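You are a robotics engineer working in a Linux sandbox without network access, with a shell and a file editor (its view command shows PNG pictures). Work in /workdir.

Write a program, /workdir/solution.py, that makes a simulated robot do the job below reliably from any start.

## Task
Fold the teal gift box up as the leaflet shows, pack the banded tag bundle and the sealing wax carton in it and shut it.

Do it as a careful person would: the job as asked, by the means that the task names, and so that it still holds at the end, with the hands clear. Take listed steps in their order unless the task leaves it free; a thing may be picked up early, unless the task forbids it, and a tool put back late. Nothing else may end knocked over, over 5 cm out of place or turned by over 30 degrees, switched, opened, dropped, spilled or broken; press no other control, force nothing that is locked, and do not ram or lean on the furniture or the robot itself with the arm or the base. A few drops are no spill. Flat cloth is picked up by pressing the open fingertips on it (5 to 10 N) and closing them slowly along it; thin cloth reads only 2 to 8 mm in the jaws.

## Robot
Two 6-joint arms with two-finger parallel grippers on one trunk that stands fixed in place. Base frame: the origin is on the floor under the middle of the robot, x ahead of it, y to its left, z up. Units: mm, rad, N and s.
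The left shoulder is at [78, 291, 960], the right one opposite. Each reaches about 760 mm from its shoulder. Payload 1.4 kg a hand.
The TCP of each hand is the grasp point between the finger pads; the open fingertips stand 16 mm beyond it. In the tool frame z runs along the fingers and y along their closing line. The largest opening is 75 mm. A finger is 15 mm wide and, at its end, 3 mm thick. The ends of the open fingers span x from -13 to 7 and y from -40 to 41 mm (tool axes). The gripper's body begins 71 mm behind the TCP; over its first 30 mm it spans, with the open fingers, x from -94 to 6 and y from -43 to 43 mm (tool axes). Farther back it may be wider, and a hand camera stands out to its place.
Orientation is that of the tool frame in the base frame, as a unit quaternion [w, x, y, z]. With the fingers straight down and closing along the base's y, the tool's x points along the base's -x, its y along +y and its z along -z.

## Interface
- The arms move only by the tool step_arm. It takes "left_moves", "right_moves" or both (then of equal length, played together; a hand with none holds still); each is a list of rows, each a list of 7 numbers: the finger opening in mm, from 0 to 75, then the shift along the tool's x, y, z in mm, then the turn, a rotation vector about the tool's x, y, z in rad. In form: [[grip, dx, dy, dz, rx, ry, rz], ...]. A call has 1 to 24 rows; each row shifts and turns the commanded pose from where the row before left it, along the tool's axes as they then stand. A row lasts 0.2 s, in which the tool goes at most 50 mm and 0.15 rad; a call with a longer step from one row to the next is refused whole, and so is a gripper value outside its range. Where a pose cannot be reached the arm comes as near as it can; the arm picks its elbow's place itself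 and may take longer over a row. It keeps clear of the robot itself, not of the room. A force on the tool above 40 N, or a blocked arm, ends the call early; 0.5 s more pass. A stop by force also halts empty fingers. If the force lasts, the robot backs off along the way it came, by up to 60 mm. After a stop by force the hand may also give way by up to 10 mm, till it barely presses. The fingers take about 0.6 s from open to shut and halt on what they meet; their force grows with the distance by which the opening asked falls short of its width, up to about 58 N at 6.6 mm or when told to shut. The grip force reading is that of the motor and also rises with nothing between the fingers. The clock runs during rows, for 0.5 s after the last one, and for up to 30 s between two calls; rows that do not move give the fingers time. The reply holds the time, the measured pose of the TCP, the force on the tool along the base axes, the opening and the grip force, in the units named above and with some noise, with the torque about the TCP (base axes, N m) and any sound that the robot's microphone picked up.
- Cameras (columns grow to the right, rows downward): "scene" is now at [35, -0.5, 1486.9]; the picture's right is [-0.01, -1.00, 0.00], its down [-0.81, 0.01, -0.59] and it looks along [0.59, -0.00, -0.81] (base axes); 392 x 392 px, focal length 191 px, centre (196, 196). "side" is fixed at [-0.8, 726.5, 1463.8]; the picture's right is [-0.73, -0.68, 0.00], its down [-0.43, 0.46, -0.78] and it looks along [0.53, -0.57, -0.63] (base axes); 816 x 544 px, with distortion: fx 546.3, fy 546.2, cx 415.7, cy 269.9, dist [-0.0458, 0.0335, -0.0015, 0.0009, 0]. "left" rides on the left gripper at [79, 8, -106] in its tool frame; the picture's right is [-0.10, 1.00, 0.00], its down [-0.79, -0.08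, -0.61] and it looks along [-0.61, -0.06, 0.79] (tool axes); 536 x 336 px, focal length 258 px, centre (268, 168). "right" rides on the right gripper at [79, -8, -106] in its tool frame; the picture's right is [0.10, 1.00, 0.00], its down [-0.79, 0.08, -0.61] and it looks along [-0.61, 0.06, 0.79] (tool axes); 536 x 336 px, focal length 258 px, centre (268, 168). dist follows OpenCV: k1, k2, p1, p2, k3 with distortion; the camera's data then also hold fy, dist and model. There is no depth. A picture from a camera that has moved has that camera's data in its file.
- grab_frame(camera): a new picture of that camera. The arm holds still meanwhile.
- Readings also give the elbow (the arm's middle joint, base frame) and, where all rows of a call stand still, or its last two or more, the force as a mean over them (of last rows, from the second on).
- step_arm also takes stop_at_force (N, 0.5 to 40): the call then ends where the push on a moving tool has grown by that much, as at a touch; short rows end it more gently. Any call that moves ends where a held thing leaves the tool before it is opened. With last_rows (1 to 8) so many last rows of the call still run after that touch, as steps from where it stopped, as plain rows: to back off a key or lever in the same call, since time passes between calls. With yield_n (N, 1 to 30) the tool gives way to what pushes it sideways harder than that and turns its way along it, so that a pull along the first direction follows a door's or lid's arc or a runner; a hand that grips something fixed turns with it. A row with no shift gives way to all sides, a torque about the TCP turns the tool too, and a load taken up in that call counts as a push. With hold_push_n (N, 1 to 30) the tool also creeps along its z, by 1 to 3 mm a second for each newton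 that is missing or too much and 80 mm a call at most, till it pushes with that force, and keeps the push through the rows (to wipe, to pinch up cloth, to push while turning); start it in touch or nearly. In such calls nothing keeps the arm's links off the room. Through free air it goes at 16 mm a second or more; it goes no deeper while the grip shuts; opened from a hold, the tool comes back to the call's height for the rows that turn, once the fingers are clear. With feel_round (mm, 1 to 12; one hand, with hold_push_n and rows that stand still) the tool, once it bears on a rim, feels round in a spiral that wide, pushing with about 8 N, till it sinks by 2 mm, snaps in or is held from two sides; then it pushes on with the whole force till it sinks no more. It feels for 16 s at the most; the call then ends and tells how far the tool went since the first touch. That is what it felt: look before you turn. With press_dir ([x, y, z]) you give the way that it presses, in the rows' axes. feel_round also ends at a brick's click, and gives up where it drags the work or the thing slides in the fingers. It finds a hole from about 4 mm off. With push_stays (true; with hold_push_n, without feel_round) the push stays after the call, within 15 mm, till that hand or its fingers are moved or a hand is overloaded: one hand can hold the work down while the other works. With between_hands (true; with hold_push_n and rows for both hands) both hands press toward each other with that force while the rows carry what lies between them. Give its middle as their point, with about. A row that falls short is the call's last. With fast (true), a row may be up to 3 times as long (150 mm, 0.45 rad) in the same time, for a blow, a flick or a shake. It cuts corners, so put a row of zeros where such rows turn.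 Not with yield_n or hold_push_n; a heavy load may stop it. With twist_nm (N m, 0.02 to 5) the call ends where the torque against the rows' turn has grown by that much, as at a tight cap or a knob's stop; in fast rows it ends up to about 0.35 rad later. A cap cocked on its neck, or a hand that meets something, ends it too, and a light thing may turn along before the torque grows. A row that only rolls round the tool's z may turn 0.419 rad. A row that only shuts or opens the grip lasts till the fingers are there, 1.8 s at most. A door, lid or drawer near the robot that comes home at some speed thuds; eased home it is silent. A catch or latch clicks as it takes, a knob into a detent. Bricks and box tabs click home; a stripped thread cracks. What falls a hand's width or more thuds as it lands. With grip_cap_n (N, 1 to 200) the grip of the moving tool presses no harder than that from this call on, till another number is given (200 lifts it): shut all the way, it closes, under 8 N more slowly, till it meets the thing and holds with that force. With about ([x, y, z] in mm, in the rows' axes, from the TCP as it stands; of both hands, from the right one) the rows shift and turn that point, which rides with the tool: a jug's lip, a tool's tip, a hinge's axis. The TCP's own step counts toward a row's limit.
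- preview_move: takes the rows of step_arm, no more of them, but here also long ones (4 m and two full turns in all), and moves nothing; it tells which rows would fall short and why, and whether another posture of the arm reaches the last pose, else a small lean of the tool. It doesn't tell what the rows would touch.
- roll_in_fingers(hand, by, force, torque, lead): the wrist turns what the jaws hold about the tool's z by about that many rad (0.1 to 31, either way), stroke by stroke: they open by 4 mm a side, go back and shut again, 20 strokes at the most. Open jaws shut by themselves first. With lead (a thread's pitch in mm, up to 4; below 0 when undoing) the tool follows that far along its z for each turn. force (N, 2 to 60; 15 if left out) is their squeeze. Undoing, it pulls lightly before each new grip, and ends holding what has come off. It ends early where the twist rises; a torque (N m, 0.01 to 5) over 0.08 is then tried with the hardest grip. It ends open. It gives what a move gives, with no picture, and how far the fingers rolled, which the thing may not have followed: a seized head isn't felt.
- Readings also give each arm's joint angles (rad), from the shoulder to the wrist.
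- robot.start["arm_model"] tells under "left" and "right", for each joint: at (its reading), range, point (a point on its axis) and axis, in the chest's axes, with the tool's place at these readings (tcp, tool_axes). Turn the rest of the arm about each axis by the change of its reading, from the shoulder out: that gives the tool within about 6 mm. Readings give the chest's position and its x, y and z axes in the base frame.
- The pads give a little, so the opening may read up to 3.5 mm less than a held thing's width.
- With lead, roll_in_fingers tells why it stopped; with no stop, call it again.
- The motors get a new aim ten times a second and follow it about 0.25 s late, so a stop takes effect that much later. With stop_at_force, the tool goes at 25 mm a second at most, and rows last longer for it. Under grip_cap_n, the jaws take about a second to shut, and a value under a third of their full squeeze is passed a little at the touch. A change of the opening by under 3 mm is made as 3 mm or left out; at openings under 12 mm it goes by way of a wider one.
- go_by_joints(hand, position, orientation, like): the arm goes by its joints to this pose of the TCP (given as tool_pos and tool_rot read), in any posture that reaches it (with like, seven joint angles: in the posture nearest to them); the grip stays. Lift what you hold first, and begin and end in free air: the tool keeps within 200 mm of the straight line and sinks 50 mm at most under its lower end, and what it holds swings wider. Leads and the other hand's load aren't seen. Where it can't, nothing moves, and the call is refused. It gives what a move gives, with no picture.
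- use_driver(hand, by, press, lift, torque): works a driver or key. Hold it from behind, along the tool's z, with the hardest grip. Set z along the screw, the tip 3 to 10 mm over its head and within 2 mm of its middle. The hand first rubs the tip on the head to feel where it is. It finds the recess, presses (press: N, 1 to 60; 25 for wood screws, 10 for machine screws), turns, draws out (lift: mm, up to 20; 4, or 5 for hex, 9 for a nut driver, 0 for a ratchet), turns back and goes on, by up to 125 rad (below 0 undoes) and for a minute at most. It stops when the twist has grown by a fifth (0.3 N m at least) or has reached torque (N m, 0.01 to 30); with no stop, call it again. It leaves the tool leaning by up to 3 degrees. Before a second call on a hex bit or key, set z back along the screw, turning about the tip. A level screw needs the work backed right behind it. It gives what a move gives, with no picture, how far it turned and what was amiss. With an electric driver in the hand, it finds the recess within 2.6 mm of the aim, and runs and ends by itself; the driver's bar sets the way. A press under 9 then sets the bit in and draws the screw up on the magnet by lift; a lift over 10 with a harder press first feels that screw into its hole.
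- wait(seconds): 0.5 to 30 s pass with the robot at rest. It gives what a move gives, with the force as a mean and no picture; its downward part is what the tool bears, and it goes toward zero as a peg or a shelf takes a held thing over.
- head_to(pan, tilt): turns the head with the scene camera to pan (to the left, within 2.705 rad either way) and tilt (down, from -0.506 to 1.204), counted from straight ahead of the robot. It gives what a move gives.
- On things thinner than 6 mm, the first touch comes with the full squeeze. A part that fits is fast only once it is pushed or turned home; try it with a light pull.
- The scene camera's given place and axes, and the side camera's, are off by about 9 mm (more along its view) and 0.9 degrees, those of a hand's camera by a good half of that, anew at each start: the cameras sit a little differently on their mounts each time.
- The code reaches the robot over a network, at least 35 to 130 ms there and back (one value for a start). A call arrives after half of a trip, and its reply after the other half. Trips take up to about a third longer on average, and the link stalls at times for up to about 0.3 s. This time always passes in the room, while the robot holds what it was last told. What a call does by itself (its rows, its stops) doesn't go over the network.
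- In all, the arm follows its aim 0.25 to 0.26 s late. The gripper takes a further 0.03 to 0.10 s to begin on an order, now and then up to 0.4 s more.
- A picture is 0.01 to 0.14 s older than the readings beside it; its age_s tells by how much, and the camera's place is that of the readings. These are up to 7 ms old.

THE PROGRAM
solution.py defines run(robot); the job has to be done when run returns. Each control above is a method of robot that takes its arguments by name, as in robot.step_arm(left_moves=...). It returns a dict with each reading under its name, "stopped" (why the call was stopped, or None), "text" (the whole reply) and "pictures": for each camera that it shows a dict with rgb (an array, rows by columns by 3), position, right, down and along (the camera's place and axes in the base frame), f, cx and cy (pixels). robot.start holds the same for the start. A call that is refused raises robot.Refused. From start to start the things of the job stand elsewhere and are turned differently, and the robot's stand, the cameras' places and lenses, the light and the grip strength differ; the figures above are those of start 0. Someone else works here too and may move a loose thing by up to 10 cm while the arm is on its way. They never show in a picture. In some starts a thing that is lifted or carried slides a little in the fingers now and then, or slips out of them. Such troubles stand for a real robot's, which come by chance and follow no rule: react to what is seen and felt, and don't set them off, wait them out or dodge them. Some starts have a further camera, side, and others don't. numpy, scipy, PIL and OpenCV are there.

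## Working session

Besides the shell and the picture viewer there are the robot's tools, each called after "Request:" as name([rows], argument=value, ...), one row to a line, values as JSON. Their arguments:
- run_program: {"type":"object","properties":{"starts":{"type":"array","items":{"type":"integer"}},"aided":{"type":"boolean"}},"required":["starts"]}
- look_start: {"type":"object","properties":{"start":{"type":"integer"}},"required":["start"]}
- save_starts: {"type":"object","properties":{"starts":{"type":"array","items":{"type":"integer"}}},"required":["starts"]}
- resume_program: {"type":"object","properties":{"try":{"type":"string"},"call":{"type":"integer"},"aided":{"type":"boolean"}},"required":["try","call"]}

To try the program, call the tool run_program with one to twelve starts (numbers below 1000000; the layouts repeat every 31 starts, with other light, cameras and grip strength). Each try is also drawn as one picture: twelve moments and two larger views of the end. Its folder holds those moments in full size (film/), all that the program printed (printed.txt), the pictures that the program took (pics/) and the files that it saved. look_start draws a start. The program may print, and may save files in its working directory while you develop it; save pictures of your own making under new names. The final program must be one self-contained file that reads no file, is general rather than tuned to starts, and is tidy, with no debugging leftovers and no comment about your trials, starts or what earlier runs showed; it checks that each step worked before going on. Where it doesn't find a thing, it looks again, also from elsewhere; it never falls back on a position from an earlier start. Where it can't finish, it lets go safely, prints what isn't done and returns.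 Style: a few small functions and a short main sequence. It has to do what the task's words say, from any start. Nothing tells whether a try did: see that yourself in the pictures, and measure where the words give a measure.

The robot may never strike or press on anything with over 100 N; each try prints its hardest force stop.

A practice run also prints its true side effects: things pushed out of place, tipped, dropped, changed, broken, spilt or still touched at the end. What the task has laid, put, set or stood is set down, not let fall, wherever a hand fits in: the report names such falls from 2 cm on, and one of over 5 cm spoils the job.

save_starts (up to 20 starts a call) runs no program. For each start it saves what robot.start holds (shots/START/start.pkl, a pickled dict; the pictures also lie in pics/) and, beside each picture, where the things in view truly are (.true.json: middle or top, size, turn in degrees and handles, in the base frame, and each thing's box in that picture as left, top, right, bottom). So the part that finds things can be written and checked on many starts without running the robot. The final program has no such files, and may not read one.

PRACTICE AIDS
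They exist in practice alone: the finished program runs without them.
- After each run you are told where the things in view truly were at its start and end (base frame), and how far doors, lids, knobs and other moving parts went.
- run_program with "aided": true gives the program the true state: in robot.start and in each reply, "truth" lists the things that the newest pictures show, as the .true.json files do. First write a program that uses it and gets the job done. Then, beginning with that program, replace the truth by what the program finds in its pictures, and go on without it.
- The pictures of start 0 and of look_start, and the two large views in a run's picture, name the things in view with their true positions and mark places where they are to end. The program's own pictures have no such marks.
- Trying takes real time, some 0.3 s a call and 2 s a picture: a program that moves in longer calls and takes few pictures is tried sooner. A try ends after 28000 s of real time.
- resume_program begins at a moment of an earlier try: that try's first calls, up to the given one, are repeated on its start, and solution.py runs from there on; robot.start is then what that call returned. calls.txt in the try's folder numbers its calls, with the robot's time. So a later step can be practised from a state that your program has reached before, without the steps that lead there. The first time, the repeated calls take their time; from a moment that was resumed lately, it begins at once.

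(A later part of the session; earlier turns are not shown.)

```bash
cd /workdir; ls; ls dev src; wc -l dev/*.py src/*.py
```

```text
__pycache__
dev
pics
runs
shots
solution.py
src
start0
v
dev:
an3.py
an3b.py
an3c.py
an4.py
avg.py
b.sh
body.py
body2.py
body3.py
body4.py
build.sh
devlib.py
devrig.py
e1.py
e10.py
e11.py
e2.py
e3.py
e4.py
e5.py
e6.py
e7.py
e8.py
e9.py
edge.py
fake.py
fing.py
fit.py
kin.py
lay.py
model.py
mount.py
o.py
off.py
ops0.py
ops1.py
ops2.py
raw.py
reach1.py
sheet.py
t1.py
vrig.py
x1.py
x2.py
x3.py

src:
a_geo.py
b_box.py
c_see.py
d_move.py
    15 dev/an3.py
    21 dev/an3b.py
    26 dev/an3c.py
    16 dev/an4.py
    36 dev/avg.py
    17 dev/body.py
    27 dev/body2.py
    14 dev/body3.py
    12 dev/body4.py
    52 dev/devlib.py
    85 dev/devrig.py
    16 dev/e1.py
    15 dev/e10.py
    15 dev/e11.py
    25 dev/e2.py
    21 dev/e3.py
    25 dev/e4.py
    24 dev/e5.py
    25 dev/e6.py
    29 dev/e7.py
    37 dev/e8.py
    24 dev/e9.py
    17 dev/edge.py
    35 dev/fake.py
    50 dev/fing.py
    63 dev/fit.py
    42 dev/kin.py
    18 dev/lay.py
    51 dev/model.py
    24 dev/mount.py
     3 dev/o.py
     4 dev/off.py
   113 dev/ops0.py
   117 dev/ops1.py
    70 dev/ops2.py
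    19 dev/raw.py
    19 dev/reach1.py
    13 dev/sheet.py
     9 dev/t1.py
    78 dev/vrig.py
     3 dev/x1.py
    27 dev/x2.py
    15 dev/x3.py
   174 src/a_geo.py
    87 src/b_box.py
   211 src/c_see.py
   244 src/d_move.py
  2083 total
```

Request:
resume_program(try="025_start12", call=169, aided=true)

```text
start 12: the program ran to its end; ended at 429 s after 45 calls; force stops 0; side effects: none; picture: runs/034_start12/film.png
truly, at the start (base frame, mm): teal gift box middle [427.0, 179.0, 751.0], turned 8.0 degrees; banded tag bundle middle [447.0, -126.0, 764.0], turned 102.0 degrees; teal gift box inside top [426.0, 181.0, 753.0], turned 8.0 degrees; sealing wax carton middle [348.0, -142.0, 764.0], turned 95.0 degrees; teal gift box left side middle [308.0, 161.0, 751.0], turned to 0.0 degrees (shut 90.0, open 0.0); teal gift box left front ear middle [325.0, 50.0, 751.0], turned to -0.0 degrees (shut 90.0, open 0.0); teal gift box left back ear middle [292.0, 272.0, 751.0], turned to 0.0 degrees (shut 90.0, open 0.0); teal gift box front wall middle [443.0, 68.0, 751.0], turned to -0.0 degrees (shut 90.0, open 0.0); teal gift box back wall middle [410.0, 290.0, 751.0], turned to 0.0 degrees (shut 90.0, open 0.0); teal gift box wall top middle [447.0, 39.0, 751.0], turned to -0.0 degrees (shut 90.0, open 0.0); teal gift box inner wall middle [452.0, 11.0, 751.0], turned to 0.0 degrees (shut 90.0, open 0.0); teal gift box left lid wing middle [286.0, 383.0, 751.0], turned to 0.0 degrees (shut 90.0, open 0.0); teal gift box right side middle [545.0, 196.0, 751.0], turned to 0.0 degrees (shut 90.0, open 0.0); teal gift box lid middle [395.0, 396.0, 751.0], turned to 0.0 degrees (shut 90.0, open 0.0); teal gift box right front ear middle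 [561.0, 85.0, 751.0], turned to -0.0 degrees (shut 90.0, open 0.0); teal gift box right back ear middle [529.0, 307.0, 751.0], turned to 0.0 degrees (shut 90.0, open 0.0)
truly, at the end (base frame, mm): teal gift box middle [396.0, 155.0, 752.0], turned 3.0 degrees; banded tag bundle middle [447.0, -126.0, 764.0], turned 102.0 degrees; teal gift box inside top [396.0, 157.0, 753.0], turned 3.0 degrees; sealing wax carton middle [348.0, -142.0, 764.0], turned 95.0 degrees; teal gift box inner wall middle [405.0, -2.0, 776.0], turned to 17.7 degrees (shut 90.0, open 0.0); teal gift box front wall middle [402.0, 43.0, 752.0], turned to -0.0 degrees (shut 90.0, open 0.0); teal gift box right front ear middle [477.0, 64.0, 783.0], turned to 64.1 degrees (shut 90.0, open 0.0); teal gift box wall top middle [404.0, 15.0, 754.0], turned to 36.4 degrees (shut 90.0, open 0.0); teal gift box left front ear middle [327.0, 53.0, 782.0], turned to 59.5 degrees (shut 90.0, open 0.0); teal gift box right side middle [497.0, 161.0, 776.0], turned to 73.6 degrees (shut 90.0, open 0.0); teal gift box left side middle [297.0, 150.0, 777.0], turned to 77.7 degrees (shut 90.0, open 0.0); small order board middle [398.0, -134.0, 753.0], turned 99.0 degrees; teal gift box right back ear middle [466.0, 251.0, 784.0], turned to 73.5 degrees (shut 90.0, open 0.0); teal gift box left back ear middle [318.0, 243.0, 782.0], turned to 71.9 degrees (shut 90.0, open 0.0); teal gift box back wall middle [390.0, 267.0, 752.0], turned to -0.0 degrees (shut 90.0, open 0.0); teal gift box lid flap middle [379.0, 477.0, 752.0], turned to 0.0 degrees (shut 90.0, open 0.0)
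truly, parts that move: teal gift box left side turns from 90 (shut) to 0 (open) degrees: 0 at the start, 0 to 90.1 on the way, 77.7 at the end; teal gift box left front ear turns from 90 (shut) to 0 (open) degrees: -0 at the start, -0 to 77.3 on the way, 59.5 at the end; teal gift box left back ear turns from 90 (shut) to 0 (open) degrees: 0 at the start, 0 to 73 on the way, 71.9 at the end; teal gift box front wall turns from 90 (shut) to 0 (open) degrees: -0 at the start, -0.2 to 6.1 on the way, -0 at the end; teal gift box back wall turns from 90 (shut) to 0 (open) degrees: 0 at the start, -0.1 to 0 on the way, -0 at the end; teal gift box wall top turns from 90 (shut) to 0 (open) degrees: -0 at the start, -0 to 85.7 on the way, 36.4 at the end; teal gift box inner wall turns from 90 (shut) to 0 (open) degrees: 0 at the start, -0.1 to 46.1 on the way, 17.7 at the end; teal gift box left lid wing turns from 90 (shut) to 0 (open) degrees: 0 at the start, 0 to 0.2 on the way, 0.2 at the end
roll (0, -20, 0, np.float64(0.21), 21)
pinch far (40, -30, 0, -8) r0.31 c20 G52
174 378s pinch l e[-9 12 -19] g2 far=81 box[403 152 5]
  177 look r 27/148 BAD d[0.0 0.0 0.0]
178 383s land r e[-20 -18 -12] g75 
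   touch -10.8 -> -2.5
MARK 178 
179 388s first r e[-10 25 17] g75 l e[-1 7 -18] g2 far=83 box[401 155 3]
       front=0 top=47 inner=24 near=77 far=83 nfe=68 ffe=64 F [-1 -3 -0] [-1 5 13]
181 390s again r e[-13 33 25] g75 l e[-1 6 -18] g2 top=36 inner=18
       front=-0 top=36 inner=18 near=77 far=83 nfe=68 ffe=64 F [-5 -3 2] [1 6 13]
183 393s over r e[-27 -9 -27] g53 l e[-0 9 -19] g2 
       front=-0 top=36 inner=18 near=77 far=83 nfe=68 ffe=64 F [-4 -2 8] [-2 1 14]
MARK 185 
       front=0 top=36 inner=18 near=77 far=74 nfe=68 ffe=64 F [-2 -2 8] [3 -0 -1]
pinch near (-40, 30, 1, 0) r0.27 c21 G64
191 403s pinch l e[-1 7 -4] g2 near=90 far=74
       front=-0 top=36 inner=18 near=90 far=74 nfe=68 ffe=64 F [-2 0 7] [-1 -0 18]
MARK 192 
193 405s ease r e[-15 18 0] g53 l e[-1 3 -4] g2 
       front=-0 top=36 inner=18 near=90 far=74 nfe=68 ffe=64 F [0 1 -1] [-2 4 18]
196 409s down r e[-9 12 -10] g20 l e[-0 6 -4] g2 
       front=0 top=36 inner=18 near=90 far=74 nfe=67 ffe=64 F [-5 -7 3] [-0 -0 18]
199 410s shut r e[-6 0 -10] g0 l e[-1 6 -4] g2 
       front=0 top=36 inner=18 near=90 far=74 nfe=67 ffe=64 F [-3 -2 2] [1 1 19]
201 413s wiggle r e[-5 -6 -10] g0 l e[-1 6 -4] g2 
       front=-0 top=36 inner=18 near=90 far=74 nfe=67 ffe=64 F [3 5 2] [0 -0 19]
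204 414s off r e[-4 -8 -13] g40 
       front=-0 top=36 inner=18 near=78 far=74 nfe=67 ffe=64 F [-0 1 -2] [-0 -0 -2]
MARK 208 
click (1, -20, 0, np.float64(0.22))
212 428s click r e[-30 -33 -50] g36 near=80 nfe=60 box[396 155 3]
       front=-0 top=36 inner=18 near=78 far=74 nfe=60 ffe=64 F [2 2 -2] [0 0 -1]
MARK 214 
real 348
```

```bash
cd /workdir; cat src/a_geo.py src/b_box.py
```

```text
"""Fold the teal mailer box, pack the tag bundle and the wax carton in it, and shut it.

Lengths are in mm, angles in degrees unless they are joint angles or rotation vectors.
The box's frame lies on the table under the middle of its base: u (x) runs from the near
side to the far side, v (y) from the front wall to the lid, z up.
"""
from functools import lru_cache
from itertools import product

import cv2
import numpy as np
from numpy.linalg import inv, norm
from scipy.ndimage import map_coordinates
from scipy.spatial.distance import cdist

LEFT, RIGHT = 'left', 'right'
HANDS = (LEFT, RIGHT)
OTHER = {LEFT: RIGHT, RIGHT: LEFT}
TABLE = 750.


class Trouble(Exception):
    """A step that could not be done."""


# ---------------------------------------------------------------- geometry

def vec(*a):
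    return np.array(a, float)


def rot(v):
    return cv2.Rodrigues(np.array(v, float))[0]


def rotvec(R):
    return cv2.Rodrigues(np.ascontiguousarray(R))[0].ravel()


def sin(a):
    return np.sin(np.radians(a))


def cos(a):
    return np.cos(np.radians(a))


def pose(p=(0, 0, 0), R=None):
    T = np.eye(4)
    T[:3, 3] = p
    if R is not None:
        T[:3, :3] = R
    return T


def nudge(six):
    return pose(six[:3], rot(six[3:]))


def flat_pose(x, y, yaw, z=TABLE):
    return pose((x, y, z), rot((0, 0, np.radians(yaw))))


def apply(T, points):
    return np.asarray(points, float) @ T[:3, :3].T + T[:3, 3]


def leaning(lean, toward):
    """The turn that swings downward fingers by `lean` toward the heading `toward`."""
    return rot(np.radians(lean) * vec(sin(toward), -cos(toward), 0))


def hand_axes(closing, lean=0, toward=0, pitch=0):
    """Fingers down with the tool's y along the heading `closing`, pitched about that line, then leant."""
    down = rot((0, 0, np.radians(closing - 90))) @ np.diag([-1., 1, -1])
    return leaning(lean, toward) @ down @ rot((0, np.radians(pitch), 0))


# ---------------------------------------------------------------- the arms

TIP = 16.
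LOW = vec(-2.583, -1.536, .035, -1.536, .035, -2.059)
HIGH = vec(3.019, 2.059, 3.054, 1.536, 3.107, 2.059)
SIDE = {LEFT: 1, RIGHT: -1}
SHOULDER = {h: vec(60, 300 * SIDE[h], 960) for h in HANDS}
LINKS = np.array([(20, 0, 0), (0, 0, 264), (-60, 0, 245), (0, 0, 73.9), (0, 0, 0), (44, 0, 166.4)])


def chain(hand, q):
    """The place and axis of each joint, and the tool's pose."""
    axes = np.array([(0, 0, -SIDE[hand]), (0, 1, 0), (0, 1, 0), (0, 1, 0), (-SIDE[hand], 0, 0), (0, 0, -SIDE[hand])], float)
    p, R, places, lines = SHOULDER[hand], np.eye(3), [], []
    for angle, axis, link in zip(q - vec(0, 0, 0, 0, np.pi / 2, 0), axes, LINKS):
        places.append(p)
        lines.append(R @ axis)
        R = R @ rot(angle * axis)
        p = p + R @ link
    return np.array(places), np.array(lines), pose(p, R)


def forward(hand, q):
    return chain(hand, q)[2]


def backward(hand, T):
    """The joint angles for a pose of the tool."""
    w = apply(T, -LINKS[5]) - SHOULDER[hand]
    heading = np.arctan2(w[1], w[0])
    M = rot((0, 0, -heading)) @ T[:3, :3]
    pitch = np.arctan2(M[0, 2], M[2, 2]) % (2 * np.pi)
    x, z = np.hypot(w[0], w[1]) - 20 - 73.9 * np.sin(pitch), w[2] - 73.9 * np.cos(pitch)
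    upper, fore = 264, np.hypot(60, 245)
    bend = np.arccos(np.clip((x * x + z * z - upper ** 2 - fore ** 2) / (2 * upper * fore), -1, 1))
    shoulder = np.arctan2(x, z) - np.arctan2(fore * np.sin(bend), upper + fore * np.cos(bend))
    elbow = bend + np.arctan2(60, 245)
    return vec(-SIDE[hand] * heading, shoulder, elbow, pitch - shoulder - elbow,
               np.pi / 2 + SIDE[hand] * np.arcsin(np.clip(M[1, 2], -1, 1)), -SIDE[hand] * np.arctan2(M[1, 0], M[1, 1]))


def joint_room(q):
    """How far (rad) the joints are from their stops and the arm from being stretched out."""
    return min((q - LOW).min(), (HIGH - q).min(), (q[2] - .5) / 2)


def joint_torques(hand, q, point, force):
    """The torques (N m) with which a point of the tool pushes with that force."""
    places, lines, T = chain(hand, q)
    return np.cross(lines, apply(T, point) - places) @ force / 1000


def weight_torques(hand, q):
    """Roughly what the arm's weight asks of its three pitch joints (N m)."""
    places, lines, T = chain(hand, q)
    masses = [(1.2, (places[1] + places[2]) / 2), (1., (places[2] + places[3]) / 2), (.5, places[4]), (.7, apply(T, (-44, 0, -71)))]
    return vec(*[-sum(m * np.cross(lines[j], p - places[j])[2] for m, p in masses[j - 1:]) * .00981 for j in (1, 2, 3)])


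@lru_cache(None)
def hand_balls(opening, coarse=False):
    """Balls (x, y, z, radius) in the tool's frame that fill the hand and its camera."""
    balls = [(x, y, -86, 17) for x in (-79, -56, -33, -10) for y in (-28, 0, 28)]
    balls += [(-44, 0, z, 33) for z in (-115, -140, -166)] + [(x, 0, -115, 9) for x in range(0, 80, 15)] + [(88, 0, -117, 22)]
    slices = ((14, -7, 3), (8, -12, 4), (0, -18, 5), (-10, -25, 7), (-22, -33, 10), (-35, -42, 16), (-48, -52, 20), (-62, -60, 20))
    for z, rear, thick in slices[::2] if coarse else slices:
        r = thick / 2 + .5
        for x, side in product(np.linspace(rear + r, 7.5 - r, 2 if coarse else max(2, int((7 - rear) / max(thick, 6)) + 1)), (-1, 1)):
            balls.append((x, side * (opening + thick) / 2, z, r))
    return np.array(balls, float)


def moved(T, balls):
    return np.c_[apply(T, balls[:, :3]), balls[:, 3]]


def arm_balls(hand, q, opening, coarse=True):
    """Balls in the base frame that fill the whole arm: 7 for the upper arm, 9 for forearm and wrist, then the hand."""
    places, lines, T = chain(hand, q)
    along = (places[3] - places[2]) / norm(places[3] - places[2])
    elbow = places[2] + 36 * along + 50 * np.cross(along, lines[2])
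    links = [(*(a + (b - a) * t), 37) for a, b in ((places[1], places[2]), (elbow, places[3])) for t in np.linspace(0, 1, 7)]
    motor = places[4] + 40 * np.cross(places[4] - places[3], lines[3]) / 73.9
    return np.vstack([links, (*places[3], 42), (*motor, 36), moved(T, hand_balls(round(opening), coarse))])


def gap(a, b):
    return (cdist(a[:, :3], b[:, :3]) - a[:, None, 3] - b[None, :, 3]).min()


def body_room(hand, balls):
    """By how much an arm keeps more than the needed distance from the robot's platform and from itself."""
    x, y, z, r = balls[14:].T
    platform = norm(np.maximum([x - 156, abs(y) - 412, abs(z - 826) - 34], 0), axis=0) - r
    foot = np.array([(*SHOULDER[hand][:2], z, 45) for z in (880, 920, 960)])
    return min(platform.min() - 22, gap(balls[16:], np.vstack([balls[:7], foot])) - 20)


# ---------------------------------------------------------------- the blank

HALF = 1.4          # half the card's thickness
SET = .53           # the share of a fold that a crease keeps


def mirrored(outline):
    return [(-u, v) for u, v in outline][::-1]


def make_panels():
    """For each panel: its parent, a point of its crease, the crease's direction and its outline, all lying flat."""
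    def both(half):
        return half + mirrored(half)
    panels = {'base': (None, None, None, both([(94, -86.6), (94, 86.6)])),
              'front': ('base', (0, -86.6), (-1, 0), both([(95, -137.6), (95, -86.6)])),
              'top': ('front', (0, -137.6), (-1, 0), both([(91.5, -144.3), (91.5, -137.6)])),
              'inner': ('top', (0, -144.3), (-1, 0), both([(88, -192), (91, -144.3)])),
              'back': ('base', (0, 86.6), (1, 0), both([(94, 86.6), (94, 137.6)])),
              'lid': ('back', (0, 137.6), (1, 0), both([(89.6, 137.6), (89.6, 300.6)])),
              'flap': ('lid', (0, 300.6), (1, 0), both([(85, 300.6), (73, 343)]))}
    ear = [(98, 83.3), (143.3, 83.3), (143.3, 121), (133.5, 141.3), (98, 141.3)]
    wing = [(89.6, 144), (101, 148), (113, 159), (124, 175), (132.5, 192), (132.5, 277), (89.6, 294)]
    for side, s, put in (('far', 1, list), ('near', -1, mirrored)):
        panels[side] = ('base', (94 * s, 0), (0, -s), put([(94, -83.3), (145.2, -83.3), (145.2, 83.3), (94, 83.3)]))
        panels[side + ' front ear'] = (side, (0, -83.3), (-1, 0), put([(u, -v) for u, v in ear][::-1]))
        panels[side + ' back ear'] = (side, (0, 83.3), (1, 0), put(ear))
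        panels[side + ' wing'] = ('lid', (89.6 * s, 0), (0, -s), put(wing))
        panels[side + ' tab'] = ('inner', (0, -192), (-1, 0), put([(35, -195), (66, -195), (67.5, -192), (33.5, -192)]))
    return panels


PANELS = make_panels()
CREASES = [name for name in PANELS if name != 'base' and 'tab' not in name]


def panel_frames(angles):
    """For each panel the pose that takes its flat outline (at z = 0) to its place in the box's frame."""
    frames = {'base': pose((0, 0, HALF))}
    for name, (parent, point, axis, _) in PANELS.items():
        if parent:
            R, p = rot(np.radians(angles.get(name, 0)) * vec(*axis, 0)), vec(*point, 0)
            frames[name] = frames[parent] @ pose(p - R @ p, R)
    return frames


def lineage(name):
    return [] if name == 'base' else [name] + lineage(PANELS[name][0])


def rim_samples(outline, step=5):
    """Points (u, v) along an outline, each with the outline's direction there."""
    corners, samples = np.array(outline, float), []
    for a, b in zip(corners, np.roll(corners, -1, 0)):
        n = int(round(norm(b - a) / step))
        samples += [(*(a + (b - a) * (i + .5) / n), *((b - a) / norm(b - a))) for i in range(n)]
    return np.array(samples)


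RIMS = {name: rim_samples(panel[3]) for name, panel in PANELS.items()}


def raised(points, z=0.):
    return np.c_[np.asarray(points, float)[:, :2], np.full(len(points), z)]


def edge_lines(outline):
    corners = np.array(outline, float)
    runs = np.roll(corners, -1, 0) - corners
    normals = np.c_[runs[:, 1], -runs[:, 0]] / norm(runs, axis=1)[:, None]
    return normals.T, (corners * normals).sum(1)


EDGES = {name: edge_lines(panel[3]) for name, panel in PANELS.items()}


def panel_gap(balls, frames, name):
    """The distance between some balls and a panel, in the box's frame."""
    local, (normals, levels) = (balls[:, :3] - frames[name][:3, 3]) @ frames[name][:3, :3], EDGES[name]
    beside = np.maximum((local[:, :2] @ normals - levels).max(1), 0)
    return (np.hypot(beside, np.maximum(abs(local[:, 2]) - HALF, 0)) - balls[:, 3]).min()


def box_gap(balls, frames, skip=()):
    return min(panel_gap(balls, frames, name) for name in ('base', *CREASES) if name not in skip)
```

```bash
cd /workdir; cat src/c_see.py
```

```text
# ---------------------------------------------------------------- seeing

def camera_pose(picture):
    return pose(picture['position'], rot(rotvec(np.array([picture['right'], picture['down'], picture['along']]).T)))


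def project(picture, points):
    """Pixels of points that are given in the camera's frame."""
    return points[..., :2] / np.maximum(points[..., 2:], 5) * picture['f'] + [picture['cx'] - .5, picture['cy'] - .5]


def along_normals(image, pixels, normals, steps, outside):
    at = pixels[:, None] + steps[None, :, None] * normals[:, None]
    return map_coordinates(image, [at[..., 1], at[..., 0]], order=1, cval=outside)


def rim_in_picture(picture, points, directions):
    """Pixels of rim points, the rim's normals there, and how a shift of a point moves it along its normal."""
    pixels = project(picture, points)
    run = project(picture, points + directions) - pixels
    normals = np.c_[-run[:, 1], run[:, 0]] / (norm(run, axis=1)[:, None] + 1e-9)
    depth = np.maximum(points[:, 2:], 5)
    return pixels, normals, np.c_[normals, -(normals * points[:, :2]).sum(1)[:, None] / depth] * picture['f'] / depth


def robust_step(J, offsets, prior, pull, scale):
    """One Gauss-Newton step that heeds outliers little; gives the step and its information matrix."""
    step = np.zeros(J.shape[1])
    for _ in range(4):
        weights = 1 / (1 + ((offsets - J @ step) / scale) ** 2) / (2 * scale) ** 2
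        information = J.T @ (J * weights[:, None]) + prior
        step = np.linalg.solve(information, J.T @ (weights * offsets) - pull)
    return step, information


FINGER = np.array([(7.4, 56.8, -42.5), (7.4, 51.9, -30.5), (7.4, 46.7, -18.5), (7.4, 43.4, -6.5), (7.4, 41.6, 5.5), (7.4, 40, 13.5),
                   (7.4, 37.5, 13.5), (-3.5, 37.5, 13.5), (-11.2, 37.5, 5.5), (-20.4, 37.5, -6.5), (-28, 37.5, -18.5),
                   (-35.9, 37.5, -30.5), (-44.5, 37.5, -42.5)])


def find_mount(picture, hand):
    """Where a hand's camera truly sits on the tool, from the outline of the open fingers in its picture."""
    s = SIDE[hand]
    T = inv(pose((79.3, 7.3 * s, -106.2), rot(rotvec(np.array([[-.098 * s, -.788, -.608], [.995, -.077 * s, -.06 * s], [0, -.611, .792]])))))
    points, directions = [], []
    for side in (-1, 1):
        for a, b in zip(FINGER[:-1] * (1, side, 1), FINGER[1:] * (1, side, 1)):
            n = max(2, int(norm(b - a) / 2.5))
            points += [a + (b - a) * (i + .5) / n for i in range(n)]
            directions += [(b - a) * side / norm(b - a)] * n
    green = cv2.GaussianBlur(picture['rgb'][..., 1].astype(np.float32), (0, 0), .7)
    prior, total = np.diag(vec(5, 5, 5, .008, .008, .008) ** -2), np.zeros(6)
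    for reach in (24, 20, 14, 10, 7, 5, 3, 3):
        X = apply(T, points)
        pixels, normals, G = rim_in_picture(picture, X, directions @ T[:3, :3].T)
        steps = np.arange(-reach - 1, reach + 1.1, .25)
        shade = along_normals(green, pixels, normals, steps, np.nan)
        rise = np.nan_to_num(shade[:, 8:] - shade[:, :-8])
        contrast = rise / (np.nan_to_num(shade[:, :-8]) + 30)
        rise *= abs(np.arange(rise.shape[1]) - contrast.argmax(1)[:, None]) <= 8
        weights = np.maximum(rise - .5 * rise.max(1)[:, None], 0) + 1e-9
        offsets, ok = weights @ steps[4:-4] / weights.sum(1), contrast.max(1) > .2
        step, _ = robust_step(np.c_[G, np.cross(X, G)][ok], offsets[ok], prior, prior @ total, max(reach / 4, .6))
        total += step
        T = nudge(step) @ T
    return inv(T)


def tealness(rgb):
    r, g, b = cv2.split(cv2.GaussianBlur(rgb.astype(np.float32), (0, 0), .6))
    return (np.minimum(g, 1.15 * b) - r) / (g + 25)


def silhouette(picture, T, angles, hidden):
    """The box's outer rim as a camera sees it (T: box to camera): points, directions and panel names."""
    height, width = hidden.shape
    body, points, directions, names = np.zeros_like(hidden), [], [], []
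    for name, frame in panel_frames(angles).items():
        M, rim = T @ frame, RIMS[name]
        face = np.sign(-M[:3, 3] @ M[:3, 2])
        for z in (-HALF, HALF):
            X = apply(M, raised(np.r_[PANELS[name][3], rim[:, :2]], z))
            if (X[:, 2] > 15).sum() > 2:
                cv2.fillConvexPoly(body, cv2.convexHull(np.round(project(picture, X[X[:, 2] > 15]) * 16).astype(np.int32)), 1, 8, 4)
        points.append(apply(M, raised(rim, face * HALF)))
        directions.append(face * rim[:, 2:] @ M[:3, :2].T)
        names += [name] * len(rim)
    points, directions = np.vstack(points), np.vstack(directions)
    pixels, normals, _ = rim_in_picture(picture, points, directions)
    ok = (points[:, 2] > 20) & (pixels > 2).all(1) & (pixels < (width - 3, height - 3)).all(1)
    for px, mm in ((1.5, 3), (2.5, 6)):
        beyond = pixels + normals * (px + mm * picture['f'] / np.maximum(points[:, 2:], 20))
        column, row = np.clip(np.round(beyond), 0, (width - 1, height - 1)).astype(int).T
        ok &= (body[row, column] == 0) & (hidden[row, column] == 0)
    return points[ok], directions[ok], np.array(names)[ok]


def teal_ends(picture, pixels, normals, reach):
    """How far along each normal the teal ends against a bright ground; nan where it does not."""
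    if 'teal' not in picture:
        picture.update(teal=tealness(picture['rgb']), light=picture['rgb'].max(2).astype(np.float32))
    steps = np.arange(-reach - 4, reach + 4.1, .5)
    teal = along_normals(picture['teal'], pixels, normals, steps, np.nan)
    light = along_normals(picture['light'], pixels, normals, steps, 0)
    within, level, a, b = teal[:, 2:-13], .4 * teal[:, 2:-13], teal[:, 7:-8], teal[:, 8:-7]
    hit = (within > .15) & (a >= level) & (b < level) & (teal[:, 15:] < .02) & (light[:, 15:] > .75 * light[:, 2:-13])
    offsets = np.where(hit, steps[7:-8] + .5 * (a - level) / np.where(hit, a - b, 1), np.inf)
    offsets = offsets[np.arange(len(offsets)), abs(offsets).argmin(1)]
    return np.where(np.isfinite(offsets), offsets, np.nan)


class Belief:
    """A Kalman filter over the errors of both arms and of the scene camera, the box's place and its creases' angles."""
    ARM = {LEFT: 0, RIGHT: 21}
    SCENE, PLACE, ANGLE = 42, 48, 51

    def __init__(self, mounts):
        arm = [.035] * 6 + [.003, .003, .008] + [2] * 3 + [.015] * 3 + [3] * 3 + [.008] * 3
        spread = vec(*arm, *arm, 7, 7, 12, .015, .015, .015, 100, 100, 30, *[.3] * len(CREASES))
        self.x, self.P, self.mounts = np.zeros(len(spread)), np.diag(spread ** 2), mounts

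    def errors(self, hand, x=None):
        """An arm's joint offsets, sag, tool error and base error."""
        e = (self.x if x is None else x)[self.ARM[hand]:]
        return e[:6], e[6:9], nudge(e[9:15]), pose(SHOULDER[hand]) @ nudge(e[15:21]) @ pose(-SHOULDER[hand])

    def tool(self, hand, q, x=None):
        """Where the tool truly is at these joint readings."""
        offsets, sag, tool, base = self.errors(hand, x)
        return base @ forward(hand, q + offsets + np.r_[0, sag * weight_torques(hand, q), 0, 0]) @ tool

    def joints(self, hand, T):
        """The joint readings at which the tool truly has that pose."""
        offsets, sag, tool, base = self.errors(hand)
        q = backward(hand, inv(base) @ T @ inv(tool)) - offsets
        return q - np.r_[0, sag * weight_torques(hand, q), 0, 0]

    def camera(self, picture, x=None):
        x = self.x if x is None else x
        if picture['name'] == 'scene':
            return camera_pose(picture) @ nudge(x[self.SCENE:self.PLACE])
        return self.tool(picture['name'], picture['joints'], x) @ self.mounts[picture['name']]

    def box(self, x=None):
        return flat_pose(*(self.x if x is None else x)[self.PLACE:self.ANGLE])

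    def angles(self, x=None):
        return dict(zip(CREASES, (self.x if x is None else x)[self.ANGLE:]))

    def assume(self, index, value, spread):
        self.P[index, :] = self.P[:, index] = 0
        self.x[index], self.P[index, index] = value, spread ** 2

    def expect(self, name, angle, spread):
        self.assume(self.ANGLE + CREASES.index(name), angle, spread)

    def unsettle(self, shift, turn):
        """The box may have moved by about so much."""
        place = np.arange(self.PLACE, self.ANGLE)
        self.P[place, place] += vec(shift, shift, turn) ** 2

    def learn(self, measure, value, spread):
        """Takes in that measure(x) is about `value`."""
        now = measure(self.x)
        H = np.array([(measure(self.x + 1e-4 * unit) - now) / 1e-4 for unit in np.eye(len(self.x))])
        gain = self.P @ H / (H @ self.P @ H + spread ** 2)
        self.x, self.P = self.x + gain * (value - now), self.P - np.outer(gain, H @ self.P)

    def view(self, picture, x):
        """The box's pose in the camera's frame; x ends with a small jitter of this one picture."""
        ahead = pose((0, 0, 145))
        return ahead @ nudge(x[-6:]) @ inv(ahead) @ inv(self.camera(picture, x)) @ self.box(x)

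    def slopes(self, picture, x, X, G, names):
        """How each entry of x moves the rim points X along their normals."""
        T, J = self.view(picture, x), np.zeros((len(X), len(x)))
        first, count = (self.SCENE, 6) if picture['name'] == 'scene' else (self.ARM[picture['name']], 21)
        twist = np.c_[G, np.cross(X, G)]
        for i in (*range(first, first + count), *range(self.PLACE, self.ANGLE), *range(len(x) - 6, len(x))):
            D = self.view(picture, x + 1e-4 * (np.arange(len(x)) == i)) @ inv(T)
            J[:, i] = twist @ vec(*D[:3, 3], D[2, 1], D[0, 2], D[1, 0]) / 1e-4
        frames = panel_frames(self.angles(x))
        for i, name in enumerate(CREASES):
            M, (_, point, axis, _) = T @ frames[name], PANELS[name]
            carried = np.isin(names, [other for other in PANELS if name in lineage(other)])
            J[:, self.ANGLE + i] = np.radians(np.cross(M[:3, :2] @ axis, X - apply(M, (*point, 0))) * G).sum(1) * carried
        return J

    def fit(self, picture, hidden):
        """Fits the box's rim to a picture. Gives the new state, its covariance, and the counts of rim points met and in view."""
        n = len(self.x)
        start = np.r_[self.x, np.zeros(6)]
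        spread = np.diag(np.r_[np.zeros(n), vec(.4, .4, .4, .002, .002, .002) ** 2])
        spread[:n, :n] = self.P
        x, prior, reach = start, inv(spread), None
        for _ in range(14):
            X, directions, names = silhouette(picture, self.view(picture, x), self.angles(x), hidden)
            if len(X) < 10:
                return self.x, self.P, 0, len(X)
            pixels, normals, G = rim_in_picture(picture, X, directions)
            J = self.slopes(picture, x, X, G, names)
            reach = max(reach * .7, 3) if reach else np.clip(3 * np.percentile(np.sqrt((J @ spread * J).sum(1)), 90), 9, 60)
            offsets = teal_ends(picture, pixels, normals, int(reach))
            ok = np.isfinite(offsets)
            step, information = robust_step(J[ok], offsets[ok], prior, prior @ (x - start), max(reach / 4, .7))
            x = x + step
            if reach == 3 and abs(J @ step).max() < .5:
                break
        return x[:n], inv(information)[:n, :n], int((abs(offsets - J @ step)[ok] < 1.2).sum()), len(X)
```

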